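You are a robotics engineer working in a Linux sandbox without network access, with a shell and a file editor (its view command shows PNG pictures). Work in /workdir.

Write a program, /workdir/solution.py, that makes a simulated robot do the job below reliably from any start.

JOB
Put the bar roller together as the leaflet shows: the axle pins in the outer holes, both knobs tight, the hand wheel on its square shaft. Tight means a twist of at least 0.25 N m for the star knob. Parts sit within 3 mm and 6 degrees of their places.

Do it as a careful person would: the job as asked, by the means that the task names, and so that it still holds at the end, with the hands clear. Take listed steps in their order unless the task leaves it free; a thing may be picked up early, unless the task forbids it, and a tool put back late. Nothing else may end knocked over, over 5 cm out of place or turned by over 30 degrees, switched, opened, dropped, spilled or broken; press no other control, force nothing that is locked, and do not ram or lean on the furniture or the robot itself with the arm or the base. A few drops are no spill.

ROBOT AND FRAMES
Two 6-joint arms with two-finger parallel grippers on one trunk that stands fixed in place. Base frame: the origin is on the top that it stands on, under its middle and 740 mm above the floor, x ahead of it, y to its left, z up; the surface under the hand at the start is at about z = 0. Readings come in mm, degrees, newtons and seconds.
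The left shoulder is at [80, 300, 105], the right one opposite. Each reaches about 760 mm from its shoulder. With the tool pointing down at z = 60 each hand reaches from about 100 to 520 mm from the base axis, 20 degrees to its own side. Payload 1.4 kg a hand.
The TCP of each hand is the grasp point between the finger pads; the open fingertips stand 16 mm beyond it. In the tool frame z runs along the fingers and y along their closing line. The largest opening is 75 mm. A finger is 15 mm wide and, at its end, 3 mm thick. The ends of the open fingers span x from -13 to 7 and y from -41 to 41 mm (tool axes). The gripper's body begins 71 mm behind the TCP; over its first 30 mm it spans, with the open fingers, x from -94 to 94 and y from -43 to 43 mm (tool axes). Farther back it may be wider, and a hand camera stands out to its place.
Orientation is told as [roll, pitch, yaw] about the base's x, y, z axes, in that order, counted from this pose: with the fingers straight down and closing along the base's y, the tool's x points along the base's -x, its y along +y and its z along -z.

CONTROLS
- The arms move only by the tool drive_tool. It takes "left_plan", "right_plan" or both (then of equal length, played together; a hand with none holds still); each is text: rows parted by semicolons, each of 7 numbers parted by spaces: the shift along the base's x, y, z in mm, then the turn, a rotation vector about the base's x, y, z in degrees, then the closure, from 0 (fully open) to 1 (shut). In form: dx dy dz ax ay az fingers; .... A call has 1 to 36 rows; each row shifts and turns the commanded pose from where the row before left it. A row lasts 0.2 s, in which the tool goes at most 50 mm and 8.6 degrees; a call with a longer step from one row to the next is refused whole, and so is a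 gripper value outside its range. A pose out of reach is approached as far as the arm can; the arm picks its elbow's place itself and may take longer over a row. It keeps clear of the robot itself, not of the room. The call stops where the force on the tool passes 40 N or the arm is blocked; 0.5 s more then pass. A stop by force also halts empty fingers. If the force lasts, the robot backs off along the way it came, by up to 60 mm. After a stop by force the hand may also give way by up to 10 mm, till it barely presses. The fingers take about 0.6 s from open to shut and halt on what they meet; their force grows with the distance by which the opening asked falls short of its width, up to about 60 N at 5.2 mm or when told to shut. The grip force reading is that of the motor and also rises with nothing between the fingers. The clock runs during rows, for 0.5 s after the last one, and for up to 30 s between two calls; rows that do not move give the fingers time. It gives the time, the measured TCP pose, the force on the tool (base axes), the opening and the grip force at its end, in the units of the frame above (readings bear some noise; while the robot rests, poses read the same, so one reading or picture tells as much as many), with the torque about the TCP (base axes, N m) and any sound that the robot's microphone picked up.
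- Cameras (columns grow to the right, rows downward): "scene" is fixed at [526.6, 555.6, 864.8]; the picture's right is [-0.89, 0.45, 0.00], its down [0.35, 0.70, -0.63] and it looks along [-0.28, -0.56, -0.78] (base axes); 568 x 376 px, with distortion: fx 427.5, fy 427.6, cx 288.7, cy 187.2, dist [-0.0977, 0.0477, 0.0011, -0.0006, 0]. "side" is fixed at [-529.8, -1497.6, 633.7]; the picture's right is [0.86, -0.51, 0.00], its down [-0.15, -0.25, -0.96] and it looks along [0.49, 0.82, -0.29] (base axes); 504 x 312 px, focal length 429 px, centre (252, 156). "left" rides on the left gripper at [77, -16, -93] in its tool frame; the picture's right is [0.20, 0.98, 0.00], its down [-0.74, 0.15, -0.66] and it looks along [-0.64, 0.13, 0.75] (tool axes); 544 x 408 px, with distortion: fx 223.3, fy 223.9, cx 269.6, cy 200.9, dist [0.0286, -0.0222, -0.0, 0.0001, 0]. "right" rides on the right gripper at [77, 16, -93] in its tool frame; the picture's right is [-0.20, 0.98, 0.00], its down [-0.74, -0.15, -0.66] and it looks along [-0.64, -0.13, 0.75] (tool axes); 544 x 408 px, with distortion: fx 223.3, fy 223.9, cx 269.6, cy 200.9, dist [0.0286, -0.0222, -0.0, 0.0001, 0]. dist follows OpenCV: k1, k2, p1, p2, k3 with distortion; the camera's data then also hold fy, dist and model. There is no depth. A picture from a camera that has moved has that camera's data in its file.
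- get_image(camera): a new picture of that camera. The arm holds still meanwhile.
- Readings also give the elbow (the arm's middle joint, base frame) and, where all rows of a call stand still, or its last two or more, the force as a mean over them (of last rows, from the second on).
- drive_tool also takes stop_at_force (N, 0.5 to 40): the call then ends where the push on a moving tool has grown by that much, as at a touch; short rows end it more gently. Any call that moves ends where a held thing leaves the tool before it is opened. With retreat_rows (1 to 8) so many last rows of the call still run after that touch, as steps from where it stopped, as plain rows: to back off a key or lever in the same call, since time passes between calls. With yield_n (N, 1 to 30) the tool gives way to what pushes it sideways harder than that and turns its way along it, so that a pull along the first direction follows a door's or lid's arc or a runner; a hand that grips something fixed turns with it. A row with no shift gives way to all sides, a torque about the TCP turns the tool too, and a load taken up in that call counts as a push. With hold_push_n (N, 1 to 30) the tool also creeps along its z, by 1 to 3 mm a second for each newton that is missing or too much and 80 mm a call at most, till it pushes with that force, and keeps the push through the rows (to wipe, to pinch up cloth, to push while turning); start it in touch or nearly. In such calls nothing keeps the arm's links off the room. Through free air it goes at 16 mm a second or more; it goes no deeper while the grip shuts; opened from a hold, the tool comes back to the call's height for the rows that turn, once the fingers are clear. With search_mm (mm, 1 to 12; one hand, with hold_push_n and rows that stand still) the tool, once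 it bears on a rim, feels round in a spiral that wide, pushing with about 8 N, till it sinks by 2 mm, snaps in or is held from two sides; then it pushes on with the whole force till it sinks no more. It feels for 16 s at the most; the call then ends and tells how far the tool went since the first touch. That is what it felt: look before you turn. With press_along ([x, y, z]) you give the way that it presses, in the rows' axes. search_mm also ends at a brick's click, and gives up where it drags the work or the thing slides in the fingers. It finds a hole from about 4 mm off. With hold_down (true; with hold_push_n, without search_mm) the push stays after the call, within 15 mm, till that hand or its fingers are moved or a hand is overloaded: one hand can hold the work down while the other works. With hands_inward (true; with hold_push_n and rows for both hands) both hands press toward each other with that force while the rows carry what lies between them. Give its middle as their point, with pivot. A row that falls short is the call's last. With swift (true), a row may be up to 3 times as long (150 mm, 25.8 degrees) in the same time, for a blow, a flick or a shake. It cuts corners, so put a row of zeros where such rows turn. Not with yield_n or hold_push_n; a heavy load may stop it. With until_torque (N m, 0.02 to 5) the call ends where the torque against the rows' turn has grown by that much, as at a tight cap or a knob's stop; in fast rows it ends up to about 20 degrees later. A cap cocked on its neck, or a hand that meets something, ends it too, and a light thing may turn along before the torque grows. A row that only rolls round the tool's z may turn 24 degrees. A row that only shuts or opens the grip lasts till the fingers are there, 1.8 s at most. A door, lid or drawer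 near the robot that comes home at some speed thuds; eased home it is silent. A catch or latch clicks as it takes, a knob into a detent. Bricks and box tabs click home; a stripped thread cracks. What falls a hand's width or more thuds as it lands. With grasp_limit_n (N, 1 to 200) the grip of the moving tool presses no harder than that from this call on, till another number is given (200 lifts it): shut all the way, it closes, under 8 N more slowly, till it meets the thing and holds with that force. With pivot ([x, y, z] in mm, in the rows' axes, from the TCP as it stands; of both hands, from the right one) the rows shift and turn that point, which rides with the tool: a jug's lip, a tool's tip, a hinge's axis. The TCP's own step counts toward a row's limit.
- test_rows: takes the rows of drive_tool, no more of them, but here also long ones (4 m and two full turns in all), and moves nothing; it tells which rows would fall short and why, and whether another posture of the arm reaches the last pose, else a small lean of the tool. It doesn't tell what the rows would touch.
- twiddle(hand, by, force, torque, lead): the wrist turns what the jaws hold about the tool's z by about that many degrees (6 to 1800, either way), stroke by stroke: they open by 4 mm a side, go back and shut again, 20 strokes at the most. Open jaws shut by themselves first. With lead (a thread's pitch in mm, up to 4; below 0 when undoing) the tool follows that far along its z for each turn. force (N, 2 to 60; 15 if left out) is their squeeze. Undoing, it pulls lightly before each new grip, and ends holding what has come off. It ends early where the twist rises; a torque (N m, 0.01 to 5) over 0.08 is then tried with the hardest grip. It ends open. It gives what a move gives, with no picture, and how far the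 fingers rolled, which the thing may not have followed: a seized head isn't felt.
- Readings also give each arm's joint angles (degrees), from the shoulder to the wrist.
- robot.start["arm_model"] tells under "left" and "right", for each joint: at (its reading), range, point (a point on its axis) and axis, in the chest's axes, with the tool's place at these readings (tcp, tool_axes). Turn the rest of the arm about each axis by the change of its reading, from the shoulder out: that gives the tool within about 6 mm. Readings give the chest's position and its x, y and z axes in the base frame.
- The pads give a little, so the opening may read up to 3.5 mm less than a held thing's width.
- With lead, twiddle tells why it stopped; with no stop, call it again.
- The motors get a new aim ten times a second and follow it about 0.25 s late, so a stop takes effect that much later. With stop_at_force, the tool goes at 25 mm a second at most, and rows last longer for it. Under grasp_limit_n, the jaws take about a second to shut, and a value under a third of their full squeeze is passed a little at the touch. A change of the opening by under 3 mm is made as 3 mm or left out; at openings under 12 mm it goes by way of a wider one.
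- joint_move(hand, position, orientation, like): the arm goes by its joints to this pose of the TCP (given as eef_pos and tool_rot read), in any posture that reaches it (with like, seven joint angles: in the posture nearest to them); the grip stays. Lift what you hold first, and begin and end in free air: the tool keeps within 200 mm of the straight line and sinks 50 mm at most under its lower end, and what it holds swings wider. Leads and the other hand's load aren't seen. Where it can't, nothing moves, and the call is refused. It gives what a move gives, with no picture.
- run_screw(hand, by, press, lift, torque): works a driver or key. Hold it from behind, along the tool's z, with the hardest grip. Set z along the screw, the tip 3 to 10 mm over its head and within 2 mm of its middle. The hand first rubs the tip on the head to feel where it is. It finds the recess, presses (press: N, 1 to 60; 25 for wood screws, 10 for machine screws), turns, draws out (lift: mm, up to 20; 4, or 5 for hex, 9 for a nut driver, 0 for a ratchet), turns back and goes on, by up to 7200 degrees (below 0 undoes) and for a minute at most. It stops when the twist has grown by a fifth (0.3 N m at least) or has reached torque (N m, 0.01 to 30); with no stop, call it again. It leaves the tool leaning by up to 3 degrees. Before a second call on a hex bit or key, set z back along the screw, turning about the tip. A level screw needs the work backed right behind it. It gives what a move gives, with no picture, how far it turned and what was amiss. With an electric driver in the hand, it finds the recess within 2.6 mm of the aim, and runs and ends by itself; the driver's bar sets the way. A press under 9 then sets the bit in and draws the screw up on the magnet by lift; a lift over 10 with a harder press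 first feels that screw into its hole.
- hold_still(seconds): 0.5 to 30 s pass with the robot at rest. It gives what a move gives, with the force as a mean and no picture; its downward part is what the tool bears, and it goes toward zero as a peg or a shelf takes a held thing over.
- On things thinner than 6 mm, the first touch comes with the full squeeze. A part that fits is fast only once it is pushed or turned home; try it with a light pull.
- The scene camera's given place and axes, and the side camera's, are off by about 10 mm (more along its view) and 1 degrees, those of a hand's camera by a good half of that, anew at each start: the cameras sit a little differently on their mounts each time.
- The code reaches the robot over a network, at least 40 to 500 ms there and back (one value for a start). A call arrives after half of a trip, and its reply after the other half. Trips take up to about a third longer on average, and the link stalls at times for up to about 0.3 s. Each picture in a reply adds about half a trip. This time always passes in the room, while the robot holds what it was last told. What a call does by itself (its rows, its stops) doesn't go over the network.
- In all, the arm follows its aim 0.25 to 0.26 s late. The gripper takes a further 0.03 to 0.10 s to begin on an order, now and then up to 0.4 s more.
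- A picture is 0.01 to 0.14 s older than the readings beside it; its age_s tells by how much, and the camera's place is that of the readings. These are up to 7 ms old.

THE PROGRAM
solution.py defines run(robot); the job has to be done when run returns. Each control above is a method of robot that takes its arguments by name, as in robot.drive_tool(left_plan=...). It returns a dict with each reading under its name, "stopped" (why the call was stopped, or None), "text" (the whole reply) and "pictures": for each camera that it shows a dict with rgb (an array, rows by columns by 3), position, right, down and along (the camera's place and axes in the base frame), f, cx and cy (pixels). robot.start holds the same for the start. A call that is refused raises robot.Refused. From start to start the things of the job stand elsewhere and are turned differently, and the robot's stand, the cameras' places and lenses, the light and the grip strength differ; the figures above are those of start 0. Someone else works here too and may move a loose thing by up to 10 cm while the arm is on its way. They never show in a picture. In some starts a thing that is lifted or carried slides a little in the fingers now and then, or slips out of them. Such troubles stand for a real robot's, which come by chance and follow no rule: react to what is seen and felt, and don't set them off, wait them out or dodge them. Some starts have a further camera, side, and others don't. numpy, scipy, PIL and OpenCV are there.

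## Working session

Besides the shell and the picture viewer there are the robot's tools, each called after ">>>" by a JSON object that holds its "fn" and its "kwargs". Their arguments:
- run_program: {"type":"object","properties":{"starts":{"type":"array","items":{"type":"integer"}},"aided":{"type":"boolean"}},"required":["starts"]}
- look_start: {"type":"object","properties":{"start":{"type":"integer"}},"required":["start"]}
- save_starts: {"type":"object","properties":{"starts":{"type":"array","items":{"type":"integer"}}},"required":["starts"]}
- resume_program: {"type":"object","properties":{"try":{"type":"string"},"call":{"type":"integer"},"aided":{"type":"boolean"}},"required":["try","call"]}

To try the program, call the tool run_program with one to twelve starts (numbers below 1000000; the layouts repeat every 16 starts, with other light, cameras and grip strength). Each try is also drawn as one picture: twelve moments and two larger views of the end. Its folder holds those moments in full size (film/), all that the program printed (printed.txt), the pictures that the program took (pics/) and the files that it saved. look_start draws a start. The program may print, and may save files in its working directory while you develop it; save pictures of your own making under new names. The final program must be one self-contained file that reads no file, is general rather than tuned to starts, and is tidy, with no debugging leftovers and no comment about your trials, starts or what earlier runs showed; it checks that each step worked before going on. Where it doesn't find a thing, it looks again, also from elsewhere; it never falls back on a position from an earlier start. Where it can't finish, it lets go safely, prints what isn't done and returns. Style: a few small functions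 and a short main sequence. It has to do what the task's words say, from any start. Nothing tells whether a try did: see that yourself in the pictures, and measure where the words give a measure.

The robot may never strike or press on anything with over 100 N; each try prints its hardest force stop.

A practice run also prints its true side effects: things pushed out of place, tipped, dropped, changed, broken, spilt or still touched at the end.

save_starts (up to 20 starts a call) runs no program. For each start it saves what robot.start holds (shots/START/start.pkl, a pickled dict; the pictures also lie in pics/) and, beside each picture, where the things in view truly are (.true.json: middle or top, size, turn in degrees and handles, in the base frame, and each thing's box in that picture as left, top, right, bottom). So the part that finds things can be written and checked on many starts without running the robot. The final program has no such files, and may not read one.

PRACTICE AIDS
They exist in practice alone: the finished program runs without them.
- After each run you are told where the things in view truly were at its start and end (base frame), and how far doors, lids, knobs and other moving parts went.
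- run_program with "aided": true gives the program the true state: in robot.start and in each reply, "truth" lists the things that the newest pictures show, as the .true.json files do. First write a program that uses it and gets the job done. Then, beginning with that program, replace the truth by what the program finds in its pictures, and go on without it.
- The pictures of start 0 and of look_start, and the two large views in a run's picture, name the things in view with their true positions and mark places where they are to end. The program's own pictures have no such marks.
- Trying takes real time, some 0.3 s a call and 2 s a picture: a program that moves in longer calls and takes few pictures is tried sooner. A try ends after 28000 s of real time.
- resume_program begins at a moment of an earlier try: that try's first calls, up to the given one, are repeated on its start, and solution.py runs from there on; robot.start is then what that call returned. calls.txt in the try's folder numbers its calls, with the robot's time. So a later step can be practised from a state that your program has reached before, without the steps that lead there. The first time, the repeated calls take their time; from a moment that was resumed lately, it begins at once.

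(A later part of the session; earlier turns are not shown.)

>>> {"fn": "run_program", "kwargs": {"starts": [56,57,58,59,60,61,62,63,64,65,66,67], "aided": true}}

```text
start 56: the program ran to its end; ended at 1701 s after 1014 calls; force stops 0; side effects: none; picture: runs/036_start56/film.png
truly, at the start (base frame, mm): axle pin middle [317.0, 167.0, 39.0], turned -108.0 degrees; idle roller middle [452.0, 195.0, 15.0], turned 129.0 degrees; axle pin middle [304.0, 124.0, 39.0], turned -108.0 degrees; idle roller middle [73.0, -119.0, 15.0], turned 87.0 degrees; drive roller middle [382.0, 21.0, 22.0], turned 74.0 degrees; cover plate middle [219.0, -442.0, 15.0], turned -6.0 degrees; hand wheel middle [498.0, -422.0, 14.0], turned -44.0 degrees; star knob middle [144.0, -330.0, 11.0], turned 1.0 degrees; star knob middle [231.0, -220.0, 11.0], turned -12.0 degrees; axle block middle [298.0, 105.0, 11.0], turned -108.0 degrees; leaflet middle [556.0, -69.0, 133.0], turned -88.0 degrees
truly, at the end (base frame, mm): axle pin middle [316.0, -246.0, 46.0], turned -76.0 degrees; idle roller middle [317.0, -246.0, 43.0], turned -67.0 degrees; axle pin middle [316.0, -114.0, 46.0], turned -135.0 degrees; idle roller middle [317.0, -114.0, 43.0], turned 72.0 degrees; drive roller middle [368.0, -180.0, 64.0], turned 165.0 degrees; cover plate middle [343.0, -180.0, 75.0], turned -90.0 degrees; hand wheel middle [368.0, -180.0, 108.0], turned -13.0 degrees; star knob middle [372.0, -104.0, 79.0], turned -65.0 degrees; star knob middle [372.0, -256.0, 79.0], turned -149.0 degrees; axle block middle [297.0, 104.0, 11.0], turned -108.0 degrees; leaflet middle [556.0, -69.0, 133.0], turned -88.0 degrees
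The bar roller is put together.
calls 1014 sim 1700 s cpu 376 s

start 57: the program ran to its end; ended at 1338 s after 825 calls; force stops 0; side effects: none; picture: runs/036_start57/film.png
truly, at the start (base frame, mm): axle pin middle [109.0, 98.0, 39.0], turned -57.0 degrees; idle roller middle [334.0, 68.0, 15.0], turned 155.0 degrees; axle pin middle [134.0, 60.0, 39.0], turned -57.0 degrees; idle roller middle [446.0, -222.0, 15.0], turned 124.0 degrees; drive roller middle [365.0, -23.0, 51.0], turned -70.0 degrees; cover plate middle [371.0, -423.0, 15.0], turned 91.0 degrees; hand wheel middle [582.0, -401.0, 14.0], turned -12.0 degrees; star knob middle [160.0, -345.0, 11.0], turned -163.0 degrees; star knob middle [145.0, -479.0, 11.0], turned -108.0 degrees; axle block middle [145.0, 44.0, 11.0], turned -57.0 degrees; leaflet middle [606.0, -60.0, 133.0], turned -90.0 degrees
truly, at the end (base frame, mm): axle pin middle [316.0, -246.0, 46.0], turned -75.0 degrees; idle roller middle [315.0, -246.0, 43.0], turned 120.0 degrees; axle pin middle [316.0, -114.0, 46.0], turned -90.0 degrees; idle roller middle [317.0, -114.0, 43.0], turned 153.0 degrees; drive roller middle [368.0, -180.0, 64.0], turned -88.0 degrees; cover plate middle [344.0, -180.0, 75.0], turned -90.0 degrees; hand wheel middle [368.0, -180.0, 108.0], turned -86.0 degrees; star knob middle [372.0, -256.0, 79.0], turned 54.0 degrees; star knob middle [372.0, -104.0, 79.0], turned -153.0 degrees; axle block middle [145.0, 44.0, 11.0], turned -56.0 degrees
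The bar roller is put together.
calls 825 sim 1338 s cpu 298 s

start 58: the program ran to its end; ended at 1487 s after 907 calls; force stops 0; side effects: none; picture: runs/036_start58/film.png
truly, at the start (base frame, mm): axle pin middle [219.0, 241.0, 39.0], turned -82.0 degrees; idle roller middle [230.0, -77.0, 15.0], turned 9.0 degrees; axle pin middle [225.0, 197.0, 39.0], turned -82.0 degrees; idle roller middle [464.0, 23.0, 15.0], turned 21.0 degrees; drive roller middle [368.0, 140.0, 51.0], turned 36.0 degrees; cover plate middle [230.0, -305.0, 15.0], turned -3.0 degrees; hand wheel middle [474.0, -328.0, 14.0], turned -104.0 degrees; star knob middle [116.0, -17.0, 11.0], turned 73.0 degrees; star knob middle [455.0, -190.0, 11.0], turned -168.0 degrees; axle block middle [228.0, 177.0, 11.0], turned -82.0 degrees; leaflet middle [607.0, 27.0, 133.0], turned -90.0 degrees
truly, at the end (base frame, mm): axle pin middle [316.0, -146.0, 46.0], turned 166.0 degrees; idle roller middle [316.0, -15.0, 43.0], turned 7.0 degrees; axle pin middle [316.0, -14.0, 46.0], turned -75.0 degrees; idle roller middle [315.0, -146.0, 43.0], turned 64.0 degrees; drive roller middle [368.0, -80.0, 64.0], turned -48.0 degrees; cover plate middle [342.0, -80.0, 75.0], turned -90.0 degrees; hand wheel middle [368.0, -80.0, 108.0], turned -51.0 degrees; star knob middle [372.0, -4.0, 79.0], turned -110.0 degrees; star knob middle [372.0, -156.0, 79.0], turned -8.0 degrees; axle block middle [228.0, 177.0, 11.0], turned -82.0 degrees
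The bar roller is put together.
calls 907 sim 1487 s cpu 319 s

start 59: the program ran to its end; ended at 1262 s after 781 calls; force stops 0; side effects: none; picture: runs/036_start59/film.png
truly, at the start (base frame, mm): idle roller middle [457.0, -22.0, 15.0], turned -144.0 degrees; axle pin middle [228.0, 203.0, 39.0], turned -114.0 degrees; idle roller middle [343.0, 126.0, 15.0], turned 176.0 degrees; drive roller middle [182.0, -16.0, 51.0], turned -36.0 degrees; cover plate middle [261.0, -393.0, 15.0], turned -122.0 degrees; hand wheel middle [469.0, -312.0, 14.0], turned 178.0 degrees; star knob middle [467.0, -105.0, 11.0], turned -79.0 degrees; star knob middle [424.0, -198.0, 11.0], turned -151.0 degrees; axle block middle [220.0, 185.0, 11.0], turned -114.0 degrees; leaflet middle [606.0, 40.0, 133.0], turned -90.0 degrees
truly, at the end (base frame, mm): axle pin middle [316.0, -146.0, 46.0], turned -75.0 degrees; idle roller middle [316.0, -147.0, 43.0], turned 153.0 degrees; axle pin middle [316.0, -14.0, 46.0], turned -150.0 degrees; idle roller middle [316.0, -14.0, 43.0], turned 177.0 degrees; drive roller middle [368.0, -80.0, 64.0], turned -69.0 degrees; cover plate middle [343.0, -80.0, 75.0], turned -90.0 degrees; hand wheel middle [368.0, -81.0, 108.0], turned -70.0 degrees; star knob middle [372.0, -4.0, 79.0], turned 59.0 degrees; star knob middle [372.0, -156.0, 79.0], turned 91.0 degrees; axle block middle [220.0, 185.0, 11.0], turned -114.0 degrees
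The bar roller is put together.
calls 781 sim 1262 s cpu 271 s

start 60: the program ran to its end; ended at 1904 s after 1196 calls; force stops 0; side effects: none; picture: runs/036_start60/film.png
truly, at the start (base frame, mm): axle pin middle [276.0, 272.0, 39.0], turned -90.0 degrees; idle roller middle [176.0, 175.0, 15.0], turned 118.0 degrees; axle pin middle [276.0, 227.0, 39.0], turned -90.0 degrees; idle roller middle [215.0, 21.0, 15.0], turned -75.0 degrees; drive roller middle [222.0, -72.0, 51.0], turned 151.0 degrees; cover plate middle [338.0, -325.0, 15.0], turned 88.0 degrees; hand wheel middle [564.0, -305.0, 14.0], turned 162.0 degrees; star knob middle [179.0, -247.0, 11.0], turned -5.0 degrees; star knob middle [438.0, -313.0, 11.0], turned -43.0 degrees; axle block middle [277.0, 207.0, 11.0], turned -90.0 degrees; leaflet middle [579.0, 52.0, 133.0], turned -98.0 degrees
truly, at the end (base frame, mm): axle pin middle [316.0, -146.0, 46.0], turned 134.0 degrees; idle roller middle [316.0, -146.0, 43.0], turned -78.0 degrees; axle pin middle [316.0, -14.0, 46.0], turned -120.0 degrees; idle roller middle [316.0, -14.0, 43.0], turned -91.0 degrees; drive roller middle [368.0, -80.0, 64.0], turned 137.0 degrees; cover plate middle [344.0, -79.0, 75.0], turned -90.0 degrees; hand wheel middle [368.0, -80.0, 108.0], turned -137.0 degrees; star knob middle [372.0, -156.0, 79.0], turned 165.0 degrees; star knob middle [372.0, -4.0, 79.0], turned 164.0 degrees; axle block middle [276.0, 207.0, 11.0], turned -89.0 degrees; leaflet middle [579.0, 52.0, 133.0], turned -98.0 degrees
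the wheel is not where it should be
the wheel does not go in
The bar roller is put together.
calls 1196 sim 1904 s cpu 499 s

start 61: the program ran to its end; ended at 1360 s after 858 calls; force stops 0; side effects: none; picture: runs/036_start61/film.png
truly, at the start (base frame, mm): axle pin middle [219.0, 144.0, 39.0], turned -127.0 degrees; idle roller middle [332.0, 127.0, 15.0], turned 2.0 degrees; axle pin middle [192.0, 109.0, 39.0], turned -127.0 degrees; idle roller middle [132.0, -181.0, 15.0], turned 174.0 degrees; drive roller middle [396.0, 7.0, 51.0], turned -3.0 degrees; cover plate middle [329.0, -459.0, 15.0], turned 75.0 degrees; hand wheel middle [515.0, -411.0, 14.0], turned -165.0 degrees; star knob middle [459.0, -197.0, 11.0], turned 48.0 degrees; star knob middle [214.0, -349.0, 11.0], turned 123.0 degrees; axle block middle [179.0, 93.0, 11.0], turned -127.0 degrees; leaflet middle [604.0, -31.0, 133.0], turned -92.0 degrees
truly, at the end (base frame, mm): axle pin middle [316.0, -246.0, 46.0], turned 75.0 degrees; idle roller middle [315.0, -247.0, 43.0], turned -132.0 degrees; axle pin middle [316.0, -114.0, 46.0], turned -165.0 degrees; idle roller middle [316.0, -114.0, 43.0], turned 155.0 degrees; drive roller middle [368.0, -180.0, 64.0], turned -15.0 degrees; cover plate middle [342.0, -181.0, 75.0], turned -90.0 degrees; hand wheel middle [367.0, -180.0, 108.0], turned -103.0 degrees; star knob middle [372.0, -256.0, 79.0], turned -4.0 degrees; star knob middle [372.0, -104.0, 79.0], turned -51.0 degrees; axle block middle [179.0, 93.0, 11.0], turned -127.0 degrees
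the idle roller is not where it should be
The bar roller is put together.
calls 858 sim 1360 s cpu 301 s

start 62: the program ran to its end; ended at 1254 s after 828 calls; force stops 0; side effects: none; picture: runs/036_start62/film.png
truly, at the start (base frame, mm): axle pin middle [285.0, 266.0, 39.0], turned -80.0 degrees; idle roller middle [402.0, 92.0, 15.0], turned -2.0 degrees; axle pin middle [292.0, 222.0, 39.0], turned -80.0 degrees; idle roller middle [109.0, 92.0, 15.0], turned -174.0 degrees; drive roller middle [157.0, -137.0, 51.0], turned 141.0 degrees; cover plate middle [311.0, -363.0, 15.0], turned 111.0 degrees; hand wheel middle [556.0, -301.0, 14.0], turned -70.0 degrees; star knob middle [148.0, -211.0, 11.0], turned -175.0 degrees; star knob middle [459.0, -153.0, 11.0], turned 13.0 degrees; axle block middle [296.0, 202.0, 11.0], turned -80.0 degrees; leaflet middle [600.0, 40.0, 133.0], turned -88.0 degrees
truly, at the end (base frame, mm): axle pin middle [316.0, -146.0, 46.0], turned 149.0 degrees; idle roller middle [316.0, -145.0, 43.0], turned -17.0 degrees; axle pin middle [316.0, -14.0, 46.0], turned -120.0 degrees; idle roller middle [316.0, -14.0, 43.0], turned 141.0 degrees; drive roller middle [368.0, -80.0, 64.0], turned 131.0 degrees; cover plate middle [344.0, -80.0, 75.0], turned -90.0 degrees; hand wheel middle [368.0, -80.0, 108.0], turned 37.0 degrees; star knob middle [372.0, -156.0, 79.0], turned -6.0 degrees; star knob middle [372.0, -4.0, 79.0], turned -124.0 degrees; axle block middle [296.0, 202.0, 11.0], turned -80.0 degrees
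The bar roller is put together.
calls 828 sim 1254 s cpu 320 s

start 63: the program ran to its end; ended at 1662 s after 918 calls; force stops 0; side effects: none; picture: runs/036_start63/film.png
truly, at the start (base frame, mm): idle roller middle [454.0, 205.0, 15.0], turned 126.0 degrees; axle pin middle [190.0, 98.0, 39.0], turned -124.0 degrees; idle roller middle [345.0, 15.0, 15.0], turned -144.0 degrees; drive roller middle [168.0, -177.0, 51.0], turned 124.0 degrees; cover plate middle [217.0, -495.0, 15.0], turned 175.0 degrees; hand wheel middle [616.0, -442.0, 14.0], turned -1.0 degrees; star knob middle [224.0, -346.0, 11.0], turned 18.0 degrees; star knob middle [471.0, -292.0, 11.0], turned -32.0 degrees; axle block middle [179.0, 82.0, 11.0], turned -124.0 degrees; leaflet middle [611.0, -39.0, 133.0], turned -89.0 degrees
truly, at the end (base frame, mm): axle pin middle [316.0, -246.0, 46.0], turned 90.0 degrees; idle roller middle [316.0, -246.0, 43.0], turned 35.0 degrees; axle pin middle [316.0, -114.0, 46.0], turned -165.0 degrees; idle roller middle [317.0, -114.0, 43.0], turned -163.0 degrees; drive roller middle [368.0, -180.0, 64.0], turned 112.0 degrees; cover plate middle [343.0, -180.0, 75.0], turned -90.0 degrees; hand wheel middle [368.0, -180.0, 108.0], turned 108.0 degrees; star knob middle [372.0, -104.0, 79.0], turned -109.0 degrees; star knob middle [372.0, -256.0, 79.0], turned 150.0 degrees; axle block middle [178.0, 81.0, 11.0], turned -124.0 degrees
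the knob is not where it should be
The bar roller is put together.
calls 918 sim 1662 s cpu 321 s

start 64: the program ran to its end; ended at 1455 s after 807 calls; force stops 0; side effects: none; picture: runs/036_start64/film.png
truly, at the start (base frame, mm): axle pin middle [202.0, 240.0, 39.0], turned -108.0 degrees; idle roller middle [332.0, 253.0, 15.0], turned -156.0 degrees; axle pin middle [188.0, 198.0, 39.0], turned -108.0 degrees; idle roller middle [451.0, -20.0, 15.0], turned -103.0 degrees; drive roller middle [203.0, -19.0, 51.0], turned 80.0 degrees; cover plate middle [304.0, -359.0, 15.0], turned -91.0 degrees; hand wheel middle [577.0, -326.0, 14.0], turned -169.0 degrees; star knob middle [435.0, -130.0, 11.0], turned 54.0 degrees; star knob middle [217.0, -253.0, 11.0], turned -2.0 degrees; axle block middle [182.0, 179.0, 11.0], turned -108.0 degrees; leaflet middle [601.0, 49.0, 133.0], turned -91.0 degrees
truly, at the end (base frame, mm): axle pin middle [316.0, -146.0, 46.0], turned 135.0 degrees; idle roller middle [316.0, -14.0, 43.0], turned -171.0 degrees; axle pin middle [316.0, -14.0, 46.0], turned -165.0 degrees; idle roller middle [316.0, -146.0, 43.0], turned -73.0 degrees; drive roller middle [368.0, -80.0, 64.0], turned 55.0 degrees; cover plate middle [342.0, -80.0, 75.0], turned -90.0 degrees; hand wheel middle [367.0, -80.0, 108.0], turned -125.0 degrees; star knob middle [372.0, -156.0, 79.0], turned -155.0 degrees; star knob middle [372.0, -4.0, 79.0], turned -84.0 degrees; axle block middle [182.0, 179.0, 11.0], turned -107.0 degrees
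The bar roller is put together.
calls 807 sim 1455 s cpu 278 s

start 65: the program ran to its end; ended at 1676 s after 849 calls; force stops 0; side effects: none; picture: runs/036_start65/film.png
truly, at the start (base frame, mm): axle pin middle [170.0, 146.0, 39.0], turned -100.0 degrees; idle roller middle [325.0, 253.0, 15.0], turned -115.0 degrees; axle pin middle [163.0, 102.0, 39.0], turned -100.0 degrees; idle roller middle [366.0, -131.0, 15.0], turned 94.0 degrees; drive roller middle [338.0, -52.0, 51.0], turned 15.0 degrees; cover plate middle [93.0, -488.0, 15.0], turned 177.0 degrees; hand wheel middle [349.0, -491.0, 14.0], turned -152.0 degrees; star knob middle [44.0, -167.0, 11.0], turned -71.0 degrees; star knob middle [142.0, -246.0, 11.0], turned 77.0 degrees; leaflet middle [511.0, -67.0, 133.0], turned -90.0 degrees; axle block middle [159.0, 82.0, 11.0], turned -100.0 degrees
truly, at the end (base frame, mm): axle pin middle [216.0, -246.0, 46.0], turned -121.0 degrees; idle roller middle [216.0, -246.0, 43.0], turned -24.0 degrees; axle pin middle [216.0, -114.0, 46.0], turned -90.0 degrees; idle roller middle [215.0, -114.0, 43.0], turned -130.0 degrees; drive roller middle [268.0, -180.0, 64.0], turned 16.0 degrees; cover plate middle [243.0, -181.0, 75.0], turned -90.0 degrees; hand wheel middle [268.0, -180.0, 108.0], turned -70.0 degrees; star knob middle [272.0, -104.0, 79.0], turned 104.0 degrees; star knob middle [272.0, -256.0, 79.0], turned 51.0 degrees; axle block middle [159.0, 82.0, 11.0], turned -100.0 degrees; leaflet middle [511.0, -67.0, 133.0], turned -90.0 degrees
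the knob is not where it should be
The bar roller is put together.
calls 849 sim 1676 s cpu 305 s

start 66: the program ran to its end; ended at 1406 s after 851 calls; force stops 0; side effects: none; picture: runs/036_start66/film.png
truly, at the start (base frame, mm): axle pin middle [272.0, 255.0, 39.0], turned -90.0 degrees; idle roller middle [358.0, 77.0, 15.0], turned -120.0 degrees; axle pin middle [272.0, 210.0, 39.0], turned -90.0 degrees; idle roller middle [417.0, 189.0, 15.0], turned -22.0 degrees; drive roller middle [173.0, 173.0, 51.0], turned 105.0 degrees; cover plate middle [161.0, 1.0, 15.0], turned 82.0 degrees; hand wheel middle [565.0, -229.0, 14.0], turned 20.0 degrees; star knob middle [425.0, -213.0, 11.0], turned -72.0 degrees; star knob middle [430.0, -302.0, 11.0], turned 163.0 degrees; axle block middle [272.0, 190.0, 11.0], turned -90.0 degrees; leaflet middle [563.0, 91.0, 133.0], turned -91.0 degrees
truly, at the end (base frame, mm): axle pin middle [316.0, -146.0, 46.0], turned -60.0 degrees; idle roller middle [316.0, -14.0, 43.0], turned -103.0 degrees; axle pin middle [316.0, -14.0, 46.0], turned -121.0 degrees; idle roller middle [316.0, -146.0, 43.0], turned -109.0 degrees; drive roller middle [368.0, -80.0, 64.0], turned 151.0 degrees; cover plate middle [343.0, -80.0, 75.0], turned -90.0 degrees; hand wheel middle [368.0, -80.0, 108.0], turned -26.0 degrees; star knob middle [372.0, -156.0, 79.0], turned -151.0 degrees; star knob middle [372.0, -4.0, 79.0], turned 20.0 degrees; axle block middle [272.0, 190.0, 11.0], turned -90.0 degrees; leaflet middle [563.0, 91.0, 133.0], turned -91.0 degrees
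the wheel is not where it should be
The bar roller is put together.
calls 851 sim 1406 s cpu 297 s

start 67: the program ran to its end; ended at 1468 s after 847 calls; force stops 0; side effects: none; picture: runs/036_start67/film.png
truly, at the start (base frame, mm): axle pin middle [339.0, 171.0, 39.0], turned -108.0 degrees; idle roller middle [450.0, 74.0, 15.0], turned 152.0 degrees; axle pin middle [326.0, 128.0, 39.0], turned -108.0 degrees; idle roller middle [224.0, -119.0, 15.0], turned 173.0 degrees; drive roller middle [205.0, -28.0, 51.0], turned -173.0 degrees; cover plate middle [422.0, -366.0, 15.0], turned -92.0 degrees; hand wheel middle [590.0, -400.0, 14.0], turned -33.0 degrees; star knob middle [431.0, -8.0, 11.0], turned -29.0 degrees; star knob middle [191.0, -230.0, 11.0], turned -142.0 degrees; axle block middle [319.0, 109.0, 11.0], turned -108.0 degrees; leaflet middle [601.0, 4.0, 133.0], turned -88.0 degrees
truly, at the end (base frame, mm): axle pin middle [316.0, -64.0, 46.0], turned -149.0 degrees; idle roller middle [316.0, -197.0, 43.0], turned 75.0 degrees; axle pin middle [316.0, -196.0, 46.0], turned -75.0 degrees; idle roller middle [317.0, -63.0, 43.0], turned -172.0 degrees; drive roller middle [368.0, -130.0, 64.0], turned 79.0 degrees; cover plate middle [342.0, -130.0, 75.0], turned -90.0 degrees; hand wheel middle [368.0, -130.0, 108.0], turned -11.0 degrees; star knob middle [372.0, -206.0, 79.0], turned 166.0 degrees; star knob middle [372.0, -54.0, 79.0], turned -15.0 degrees; axle block middle [319.0, 109.0, 11.0], turned -108.0 degrees
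The bar roller is put together.
calls 847 sim 1467 s cpu 292 s
```

```bash
cd /workdir && mkdir -p old/src_036 && cp src/* old/src_036/ && cat lg.sh tr.sh && grep -n "STEP\|PRINT\|plan" runs/036_start60/log.txt | tail -20
```

```text
#!/bin/bash
# lg.sh try from to [grep -v pattern]
awk -v a=$2 -v b=$3 '{n=substr($1,2)+0; if (substr($1,1,1)=="[" && n>=a && n<=b) print}' runs/$1/log.txt | grep -v -E "${4:-zzzz}" | sed -E 's/^\[([0-9]+) [0-9]+s\]/\1/; s/ +/ /g; s/\[ /[/g; s/ \]/]/g; s/-0\. /0 /g; s/\. / /g' | cut -c1-${W:-190}
#!/bin/bash
# tr.sh TRY before after : log lines around each PRINT
grep -v -E " grip | STEP TROUBLE" runs/$1/log.txt | grep -B${2:-10} -A${3:-3} -E "PRINT (the|no|it)" | head -${4:-60} | sed -E 's/^\[([0-9]+) [0-9]+s\]/\1/; s/ +/ /g; s/\[ /[/g; s/ \]/]/g; s/-0\. /0 /g; s/\. / /g' | cut -c1-170
320:[345 478s] STEP cover (0, 0)
322:[348 480s] plan cover right 1.6 tilt 10 RELAY [185.  20.   0.   0.   0. 180.]
363:[391 539s] plan cover right 2.0 tilt 10 
418:[446 626s] STEP knob (56, 76)
420:[449 628s] plan knob right 1.6 tilt 15 
584:[609 941s] STEP knob (56, -76)
586:[611 941s] plan knob right 2.8 tilt 0 
722:[764 1255s] STEP knob (56, 76)
736:[780 1277s] STEP wheel (52, 0)
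742:[789 1289s] plan wheel right 2.1 tilt 20 
749:[794 1294s] PRINT the wheel is not where it should be
750:[794 1294s] STEP TROUBLE
760:[846 1368s] plan wheel right 4.6 tilt 30 RELAY [170. -60.   0.   0.   0.  90.]
798:[889 1434s] plan wheel right 0.9 tilt 10 
963:[1050 1690s] PRINT the wheel does not go in
964:[1050 1690s] STEP TROUBLE
990:[1122 1794s] plan wheel right 1.5 tilt 15 
1075:[1196 1904s] PRINT The bar roller is put together.
1076:[1196 1904s] STEP END
1077:[1196 1904s] PRINT calls 1196 sim 1904 s cpu 499 s
```

```bash
cd /workdir && ./lg.sh 036_start60 780 1000 "grip"
```

```text
780 STEP wheel (52, 0)
782 travel right [36.3 17.7 79.2 65.3 90.8 6.3] [358.9 -90.4 138.9]
783 knob ok 0.84/1.8/37 B[56 -75.9 68 2.6 0.1 164.7] TRUE 372 -156 z68 t0 y165
785 travel right [0 -30 110 80 90 0.] [211 -303.2 191.4]
789 plan wheel right 2.1 tilt 20 
790 travel right [-1.5 43.2 59.3 57.3 80.8 -26.6] [544.1 -318.4 63.]
791 wheel ok 0.92/1.5/214 [554.2 -319.1 -0.1 -0.1 0.1 70.] TRUE 564 -305 z0 t0 y162
792 glide [0.3 1.6 -0.5] [0.1 0.2 -0.] F [-14.5, 1.5, -3.5] L
793 wheel NO 0.07/1.5/-136 [554.2 -319.1 -0.1 -0.1 0.1 70.] TRUE 629 -274 z0 t0 y162
794 wheel NO 0.07/1.2/-132 [554.2 -319.1 -0.1 -0.1 0.1 70.] TRUE 629 -274 z0 t0 y162
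794 PRINT the wheel is not where it should be
794 STEP TROUBLE
795 travel left [0 -30 110 80 90 0.] [225.4 298.2 194.2]
797 travel right [0 -30 110 80 90 0.] [212.1 -303.1 190.2]
836 search wheel 0 1.84 [615 -282.5 0.] 0
836 find wheel True [621.2 -287.7 0 -0.1 0 70.1] TRUE 629 -274 z0 t0
838 travel right [36.2 17.9 79.2 65.3 91.1 6.2] [360.2 -90.5 139.4]
841 travel right [0 -30 110 80 90 0.] [210.9 -302 190.7]
846 plan wheel right 4.6 tilt 30 RELAY [170 -60 0 0 0 90.]
847 travel right [0.5 52.3 46 51.9 77.5 -22.9] [612.4 -293.8 64.7]
848 wheel ok 0.88/2.0/208 [620.5 -286.5 0 -0.1 0 70.4] TRUE 629 -274 z0 t0 y162
849 glide [-1.1 -1.8 3.4] [0.3 -0.2 0.4] F [-4.6, -0.2, 0.2] L
850 wheel ok 0.87/1.2/204 [620.7 -286.4 0 -0.1 0 70.5] TRUE 629 -274 z0 t0 y162
851 glide [-0.5 -0.1 0.3] [-0.3 0.1 -0.3] F [-1.1, -0.7, 2.0] L
852 wheel ok 0.89/1.1/180 [620.4 -286.5 0 -0.1 0 70.5] TRUE 629 -274 z0 t0 y162
854 wheel ok 0.92/0.5/167 H[5.1 0.1 24.2 -11.7 28.1 -44.] B[313.9 -192.3 0.1 -0.1 -0.3 72.5] TRUE 628 -274 z0 t0 y162
855 glide [-3.4 -1.2 -6.3] [-0.5 1 0.3] F [-9.0, 0.0, -3.5] L
856 wheel ok 0.92/0.9/169 H[5.6 0 24.2 -11.7 28.3 -44.] B[309.7 -193.9 28.6 0.6 0.9 72.4] TRUE 624 -274 z26 t1 y162
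857 travel right [71 -18.9 135.8 32 101.1 22.1] [162.9 -69.4 60.9]
858 wheel ok 0.93/0.8/171 H[5.4 -0.1 24.3 -11.8 28.1 -44.] B[-145 16.6 36.7 0.2 0.8 92.1] TRUE 170 -64 z36 t1 y-178
859 glide [-2.6 -5.6 -5.1] [0.3 1.9 -0.6] F [-0.6, 0.1, 3.4] L
860 glide [-0.6 -1.2 -1.2] [0.2 0.4 -0.3] F [1.2, 0.1, -3.4] L
861 glide [-0.5 -0.4 0.5] [-0.3 0.1 0.1] F [0.4, 0.6, -3.5] L
862 glide [-0.7 -0.6 -1.7] [0.2 0.3 0.1] F [-0.1, -3.7, -1.1] L
863 glide [-1.6 -1 -0.3] [-0.1 0.4 -0.2] F [0.8, -4.3, -6.4] L
864 glide [1.3 0 -0.1] [0.3 -0.2 0.1] F [0.0, -2.0, -0.4] L
865 glide [0.1 0 0.6] [-0.1 0 0.1] F [0.5, 2.0, -4.1] L
866 wheel ok 0.94/1.3/174 H[5.5 0.5 24 -11.8 28 -44.1] B[-143.4 21.7 10.4 0.2 -0.1 91.8] TRUE 171 -58 z10 t0 y-178
867 glide [-1.1 -2.5 -2.7] [0.3 0.7 -0.2] F [-1.3, -0.9, 0.4] L
868 glide [-0.5 0.6 0.5] [-0.4 0 0.] F [-0.9, 3.7, -4.4] L
869 glide [-0.7 0.1 -0.] [0 0.1 0.] F [-0.3, -5.3, -4.5] L
870 glide [-0.3 -0.2 -0.5] [0 0 -0.] F [2.0, 6.5, 0.1] L
871 wheel ok 0.94/1.2/176 H[5.3 -0.4 24.5 -11.7 28 -44.1] B[-142.1 21.1 2.1 0 -0.1 91.8] TRUE 172 -59 z2 t0 y-178
872 glide [-0.8 -0.5 2.8] [-0.1 -0.1 -0.1] F [-0.2, -3.3, 4.9] 
873 wheel ok 0.93/0.7/174 H[5.2 0.1 24.4 -11.7 27.9 -44.1] B[-142.6 21.1 -0.7 0.1 -0.3 91.6] TRUE 172 -59 z0 t0 y-179
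876 wheel ok 0.93/2.3/187 [169.6 -60.2 0 0 0 90.2] TRUE 172 -59 z0 t0 y-179
877 glide [0.9 0.2 0.3] [0.1 0 0.1] F [-0.5, 0.4, -2.7] 
878 wheel ok 0.91/1.5/217 [169.6 -60.2 0 0 0 90.] TRUE 172 -59 z0 t0 y-179
879 travel right [0 -30 110 80 90 0.] [208.9 -302.9 184.8]
882 travel right [36.2 17.9 79.1 65.3 91.2 6.2] [359.2 -90.2 139.2]
885 travel right [0 -30 110 80 90 0.] [212.6 -302.4 192.3]
889 plan wheel right 0.9 tilt 10 
890 travel right [65.8 -1.4 118 50.5 92.5 19.] [165 -64.9 65.]
891 drive roller ?? 0.39/0.5/0 B[52 0.1 13.2 -0.1 0 42.9] TRUE 368 -80 z13 t0 y140
891 wheel ok 0.95/0.5/217 [168.8 -60.2 0 0 0.1 89.8] TRUE 172 -59 z0 t0 y-179
892 drive roller ?? 0.42/0.5/0 B[52 0.1 13.2 -0.1 0 42.8] TRUE 368 -80 z13 t0 y140
892 wheel ok 0.95/0.3/213 [168.8 -60.2 0 0 0.1 89.8] TRUE 172 -59 z0 t0 y-179
893 glide [-1 -1.3 -1.3] [-0.3 0.4 0.1] F [0.4, 0.8, 3.0] L
894 glide [-0.1 -1 -0.5] [-0.1 0.3 0.1] F [-0.4, -3.4, -2.0] L
895 glide [1 1.6 0.8] [0 -0.4 -0.] F [1.0, 0.3, -1.0] L
896 glide [0.1 -0.8 -0.2] [0.1 0.3 0.1] F [0.2, -1.7, 3.2] L
897 wheel ok 0.92/2.0/180 [169 -60.3 0 0 0.1 89.9] TRUE 172 -59 z0 t0 y-179
899 wheel ok 0.94/1.5/160 H[-0.7 0 26.4 -3.8 8.8 -44.8] B[-143.8 20.4 0 0.1 -0.4 91.5] TRUE 172 -60 z-1 t0 y-179
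900 glide [-0.1 -1.8 -3.9] [0.3 0.6 -0.1] F [-1.0, -1.1, -6.3] L
901 wheel ok 0.97/1.4/168 H[-0.8 0.3 26.2 -3.8 8.8 -44.9] B[-145 18.2 31.2 -0.2 0.5 91.7] TRUE 171 -62 z30 t0 y-179
902 travel right [35 23.5 67.5 78.8 95.4 36.8] [356 -86.5 153.3]
903 wheel ok 0.94/2.3/159 H[-0.1 -0.2 26.1 -3.8 8.9 -44.9] B[47.9 0.5 127.1 -0.1 0.6 43.6] TRUE 363 -79 z126 t1 y134
904 glide [-1.7 0.3 -1.5] [0.4 0.1 -0.3] F [3.5, 2.9, 1.4] L
905 glide [-0.5 0.5 -1.5] [0.3 0.3 -0.3] F [-8.5, -5.8, -8.2] L
906 glide [-0.5 -0.6 -4.8] [0.3 0.4 -0.] F [-0.3, 1.3, -2.4] L
907 glide [0.4 0.2 2.5] [-0.1 -0.1 -0.1] F [4.4, 3.8, 0.5] L
908 wheel ok 0.95/1.8/162 H[-0.4 -0.2 26.6 -3.7 9 -44.8] B[52.7 0 125.7 -0.2 0 42.9] TRUE 368 -80 z125 t0 y133
909 glide [-0.7 -0.3 -2.8] [0.5 0.3 -0.2] F [8.3, 6.7, 1.6] L
910 glide [0.4 -0.2 -2.3] [0.4 0.2 -0.] F [1.7, 1.8, -1.9] L
911 glide [0.5 -0.4 -1.8] [0.1 0.3 0.1] F [1.7, 1.2, -2.7] L
912 wheel ok 0.95/2.2/160 H[-0.2 0.1 26 -3.7 9 -44.8] B[52.1 0 115.2 0.1 0.4 43.] TRUE 368 -80 z115 t0 y133
913 glide [-0.4 0.4 2.5] [0 -0.3 -0.] F [3.0, 1.5, 0.4] 
914 wheel ok 0.95/1.8/161 H[-0.4 0 26.2 -3.8 9 -44.9] B[52.4 -0.2 110.7 0 -0.3 42.9] TRUE 368 -80 z110 t0 y133
915 glide [-0.3 0.4 6.2] [-0.6 -0.5 -0.2] F [2.6, 1.0, 4.8] 
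916 wheel ok 0.95/2.0/162 H[-0.3 0 26.2 -3.7 8.9 -44.8] B[52.3 -0.1 110.4 0.1 -0.8 43.2] TRUE 368 -80 z110 t1 y133
917 glide [0.3 -0.9 -0.9] [0 -0.2 0.3] F [-6.0, -4.0, -6.1] 
918 wheel ok 0.94/2.6/158 H[0.1 0.2 25.9 -3.8 8.9 -44.9] B[51.9 -0.3 113.5 0.1 -0.1 42.8] TRUE 367 -80 z113 t0 y133
919 glide [-0.4 0.5 4.1] [-0.3 -0.3 -0.] F [4.2, 2.5, 5.3] 
920 wheel ok 0.94/1.9/160 H[-0.4 0.2 26.1 -3.7 8.9 -44.9] B[52.3 0 110.6 0 -0.4 43.] TRUE 368 -80 z110 t0 y133
921 glide [0 -0.2 6.5] [-0.3 -0.5 -0.1] F [2.1, 1.6, 4.5] 
922 wheel ok 0.95/1.8/161 H[-0.4 0.1 26.3 -3.7 8.9 -44.9] B[52.3 -0.1 110.4 0.1 -0.6 43.1] TRUE 368 -80 z110 t1 y133
923 glide [0.1 -0.4 -0.6] [0.1 -0.1 -0.1] F [-5.4, -4.0, -5.3] 
924 wheel ok 0.94/2.1/160 H[-0.2 0 26.3 -3.7 8.9 -44.9] B[51.9 -0.5 113.4 -0.1 0 43.1] TRUE 367 -80 z113 t0 y133
925 glide [-0.1 0.3 4.6] [-0.3 -0.5 -0.] F [6.8, 4.1, 3.8] 
926 wheel ok 0.95/2.2/160 H[-0.2 -0.2 26.1 -3.7 8.9 -44.9] B[52.1 -0.1 110.8 0 -0.6 43.] TRUE 368 -80 z110 t1 y133
927 glide [0.6 -1.7 6.2] [-0.2 -0.5 0.2] F [4.0, 4.2, 5.9] 
928 wheel ok 0.95/2.7/160 H[0.1 0.6 26.3 -3.7 8.9 -44.9] B[52.3 -0.3 110.3 0.1 -0.6 43.] TRUE 368 -80 z110 t1 y133
929 glide [-0.5 0.6 -1.1] [0.1 0 -0.1] F [-4.9, -3.1, -5.9] 
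930 wheel ok 0.95/2.2/160 H[-1.1 -0.8 25.3 -3.7 8.9 -44.8] B[52.7 0.2 113.7 0 0.1 43.] TRUE 368 -80 z114 t0 y133
931 glide [-0.4 -0.2 4.8] [-0.2 -0.4 -0.] F [5.1, 2.9, 3.6] 
932 wheel ok 0.94/1.9/159 H[-0.4 -0.2 26.4 -3.8 8.9 -44.9] B[52.1 0.1 110.6 -0.1 -0.4 43.] TRUE 368 -80 z110 t0 y133
933 glide [-0.4 -1.3 6.3] [-0.2 -0.5 0.1] F [4.5, 3.2, 7.0] 
934 wheel ok 0.94/1.7/159 H[-0.5 0.1 26.2 -3.7 8.9 -44.9] B[52.2 -0.1 110.5 0 -0.5 42.9] TRUE 368 -80 z110 t1 y133
935 glide [0.2 -0.4 -0.3] [0 -0.2 0.1] F [-4.4, -2.7, -6.1] 
936 wheel ok 0.95/1.9/161 H[-0.4 -0.2 26.5 -3.8 8.9 -44.8] B[51.2 -0.7 113.7 0 -0.2 42.9] TRUE 367 -80 z113 t0 y133
937 glide [-0.1 0 -0.6] [-0.1 -0.2 -0.1] F [-1.1, -1.3, -2.9] L
938 glide [1.9 -0.3 3.8] [-0.2 -0.3 0.2] F [5.3, 3.8, 4.3] 
939 wheel ok 0.94/2.6/157 H[0.1 0 26.5 -3.7 8.9 -44.9] B[52.2 -0.2 110.6 0 -0.4 42.9] TRUE 368 -80 z110 t0 y133
940 glide [0.7 0.5 7.1] [-0.3 -0.6 0.1] F [2.1, 1.5, 1.8] 
941 wheel ok 0.95/2.2/160 H[-0.1 -0.1 26.8 -3.7 8.9 -44.9] B[52.2 -0.1 110.6 0.1 -0.7 42.9] TRUE 368 -80 z110 t1 y133
942 glide [-0.4 -1.1 -0.9] [0 -0.1 0.2] F [-4.8, -4.2, -4.5] 
943 wheel ok 0.95/2.0/161 H[-0.3 0.4 26.4 -3.7 8.9 -44.8] B[52.3 -0.3 114.1 0 -0.1 42.9] TRUE 368 -80 z114 t0 y133
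944 glide [0 -0.3 -0.] [0 -0.2 0.2] F [-2.9, -2.7, -4.0] L
945 glide [-1.2 1.8 3.3] [-0.2 0.1 -0.1] F [4.1, 3.6, 5.3] 
946 wheel ok 0.93/2.5/156 H[0 0.3 26.4 -3.7 8.9 -44.9] B[52.1 0.1 110.7 0.1 0 43.1] TRUE 368 -80 z110 t0 y133
947 glide [-0.6 -0.3 7.] [-0.3 -0.3 0.1] F [4.3, 4.0, 3.7] 
948 wheel ok 0.94/2.3/157 H[-0.1 -0.1 26.4 -3.7 8.8 -44.9] B[52.3 -0.3 110.7 0.3 -0.5 43.] TRUE 368 -80 z110 t1 y133
949 glide [-0.2 -0.4 0.3] [0 0 -0.] F [-7.8, -6.1, -7.6] 
950 wheel ok 0.94/2.2/158 H[-0.2 0.3 26.2 -3.7 8.9 -45.] B[52.2 0.7 115.5 0 0.1 42.9] TRUE 368 -79 z115 t0 y133
951 glide [0.1 0.4 1.2] [0 -0.1 -0.1] F [5.8, 4.5, 1.1] L
952 glide [0.3 -0.8 2.5] [0 -0.4 0.] F [3.9, 1.9, 1.3] 
953 wheel ok 0.94/1.5/158 H[-0.6 -0.1 26.2 -3.7 8.9 -44.8] B[52.1 0.2 111 -0.1 -0.2 42.8] TRUE 368 -80 z111 t0 y133
954 glide [0.2 -1 6.] [-0.1 -0.5 0.1] F [2.9, 1.2, 6.5] 
955 wheel ok 0.94/2.0/158 H[-0.3 0.1 26.2 -3.7 8.9 -44.9] B[52.1 0 110.5 -0.1 -0.6 42.9] TRUE 368 -80 z110 t1 y133
956 glide [0.1 -0.8 0.4] [0 -0.3 -0.] F [-6.5, -3.5, -5.1] 
957 wheel ok 0.94/1.7/159 H[-0.5 0 26.3 -3.7 8.9 -44.8] B[50.9 -1.1 114.8 0 -0.2 43.2] TRUE 366 -81 z114 t0 y133
958 glide [0.1 0.4 0.3] [-0.1 -0.2 0.2] F [-4.8, -3.5, -5.5] L
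959 glide [1.2 1 3.4] [-0.3 -0.5 -0.1] F [7.6, 6.6, 4.5] 
960 wheel ok 0.94/2.1/158 H[-0.2 -0.2 26.4 -3.8 8.8 -44.8] B[52.2 -0.3 110.8 0.1 -0.7 43.2] TRUE 368 -80 z110 t1 y133
961 glide [0.6 1.1 6.1] [-0.6 -0.7 -0.] F [2.9, 2.1, 5.6] 
962 wheel ok 0.94/1.6/159 H[-0.6 -0.2 26.4 -3.7 8.9 -44.9] B[52.3 -0.3 110.4 0.2 -0.7 43.1] TRUE 368 -80 z110 t1 y133
963 glide [-0.2 -1 -1.2] [0.2 0.3 -0.1] F [-4.7, -2.9, -4.4] 
964 wheel ok 0.94/1.7/159 H[-0.8 0.3 25.7 -3.7 8.7 -44.9] B[53.4 0.6 113.5 0 0.3 43.1] TRUE 369 -79 z113 t0 y133
965 glide [-1.2 -0.1 4.9] [-0.2 -0.3 -0.1] F [4.0, 3.7, 2.7] 
966 wheel ok 0.94/2.2/156 H[-0.1 -0.3 26.2 -3.7 8.9 -44.8] B[52.1 -0.1 110.7 0.1 -0.1 43.1] TRUE 368 -80 z110 t0 y133
967 glide [-1.7 -0.9 6.5] [-0.1 0 0.1] F [1.1, 1.9, 6.1] 
968 wheel ok 0.93/2.3/156 H[-0.1 0.1 26.5 -3.7 8.9 -44.9] B[52.2 -0.1 110.4 0.1 -0.2 43.] TRUE 368 -80 z110 t0 y133
969 glide [0.2 0 1.1] [0 0.1 -0.1] F [-5.1, -3.1, -6.5] 
970 wheel ok 0.94/1.9/158 H[-0.3 0.1 26.5 -3.7 9 -44.8] B[51.1 -0.3 115.6 0 0.1 42.8] TRUE 367 -80 z115 t0 y133
971 glide [0.7 -0.1 0.4] [0 0.1 0.2] F [4.1, 2.4, 0.9] L
972 glide [0.2 -0.6 -0.1] [0.1 0.2 -0.] F [5.3, 3.5, 1.1] L
973 glide [-0.2 0.1 -0.] [0.1 0.2 -0.1] F [4.9, 2.2, -1.2] L
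974 glide [1.6 -0.4 3.7] [-0.1 -0.8 0.] F [3.0, 1.2, 0.0] 
975 wheel ok 0.95/2.4/160 H[0 0 26.3 -3.7 8.9 -44.8] B[51.9 0 110.9 -0.3 -0.8 42.9] TRUE 367 -80 z109 t1 y133
976 glide [0.7 0.2 5.9] [-0.1 -0.9 0.1] F [0.3, -1.4, 3.8] 
977 wheel ok 0.95/1.8/161 H[-0.5 -0.3 26.3 -3.7 8.9 -44.9] B[52 0.1 110.4 -0.3 -1 43.] TRUE 368 -80 z109 t1 y133
978 glide [0 0 0.3] [0.5 -0.1 0.2] F [-6.4, -3.0, -7.0] 
979 wheel ok 0.94/1.9/158 H[-0.3 -0.2 26.3 -3.7 8.9 -44.9] B[51.8 -0.3 114.4 -0.3 0.2 43.] TRUE 367 -80 z114 t0 y133
980 glide [-0.2 0.8 -1.5] [0 0.2 -0.1] F [5.6, 4.6, 1.1] L
981 glide [-0.3 -0.5 1.3] [0 -0.2 0.] F [-0.3, 1.2, -3.9] L
982 glide [-0.5 1.6 1.9] [-0.4 0.1 0.] F [2.6, 1.4, 4.2] 
983 wheel ok 0.94/1.6/158 H[-0.6 -0.1 26.8 -3.7 8.9 -44.9] B[52.3 -0.1 110.5 0.5 -0.1 43.] TRUE 368 -80 z110 t1 y133
984 glide [-0.6 1.2 7.2] [-0.7 -0.4 0.1] F [3.6, 3.0, 2.4] 
985 wheel ok 0.94/1.9/158 H[-0.4 -0.1 26.5 -3.7 8.9 -44.9] B[52.2 -0.2 110.7 0.5 -0.7 43.] TRUE 368 -80 z109 t1 y133
986 glide [0 0 1.] [0 0 0.2] F [-6.4, -7.0, -7.1] 
987 wheel ok 0.94/2.3/158 H[0 0 26.4 -3.8 8.9 -45.] B[53.3 1.2 115.9 0 -0.1 42.7] TRUE 369 -79 z115 t0 y133
988 glide [-0.5 1.2 -0.9] [-0.1 0.2 -0.2] F [-4.7, -5.1, -3.9] L
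989 glide [0.5 -1.1 -0.6] [0.2 0 0.1] F [2.5, 2.3, -0.9] L
990 glide [1.2 1.1 2.3] [-0.3 -0.4 0.1] F [-3.6, -2.4, -6.8] L
991 glide [0.5 0.5 -0.2] [-0.1 -0.2 -0.3] F [2.1, 1.5, 1.4] L
992 glide [-0.7 -0.7 0.4] [0.2 0.1 0.] F [-2.3, -1.3, -4.7] L
993 glide [-0.5 0.4 -1.3] [0.1 0 0.] F [3.1, 2.9, 2.6] L
994 glide [-0.5 -2.7 4.9] [-0.1 -0.3 0.2] F [-0.9, -0.7, -1.3] 
995 wheel ok 0.94/2.0/157 H[-0.3 0.2 26.3 -3.7 8.9 -44.9] B[52.1 -0.1 110.8 -0.1 -0.2 42.8] TRUE 368 -80 z110 t0 y133
996 glide [-1.5 -0.9 6.1] [0 -0.2 -0.1] F [0.9, 0.1, 5.0] 
997 wheel ok 0.94/2.0/158 H[-0.4 -0.3 26.1 -3.7 8.8 -44.9] B[51.9 0.1 110.5 -0.2 -0.3 42.9] TRUE 368 -80 z110 t0 y133
998 glide [0.4 -0.4 1.] [0.3 -0.1 0.] F [-4.5, -3.9, -7.5] 
999 wheel ok 0.93/1.8/155 H[-1.1 0 25.1 -3.8 8.8 -44.8] B[50.5 -0.9 115.9 -0.2 0 43.] TRUE 366 -81 z115 t0 y133
1000 glide [1 -0.3 0.7] [0 -0.3 0.2] F [6.0, 4.5, 1.9] L
```

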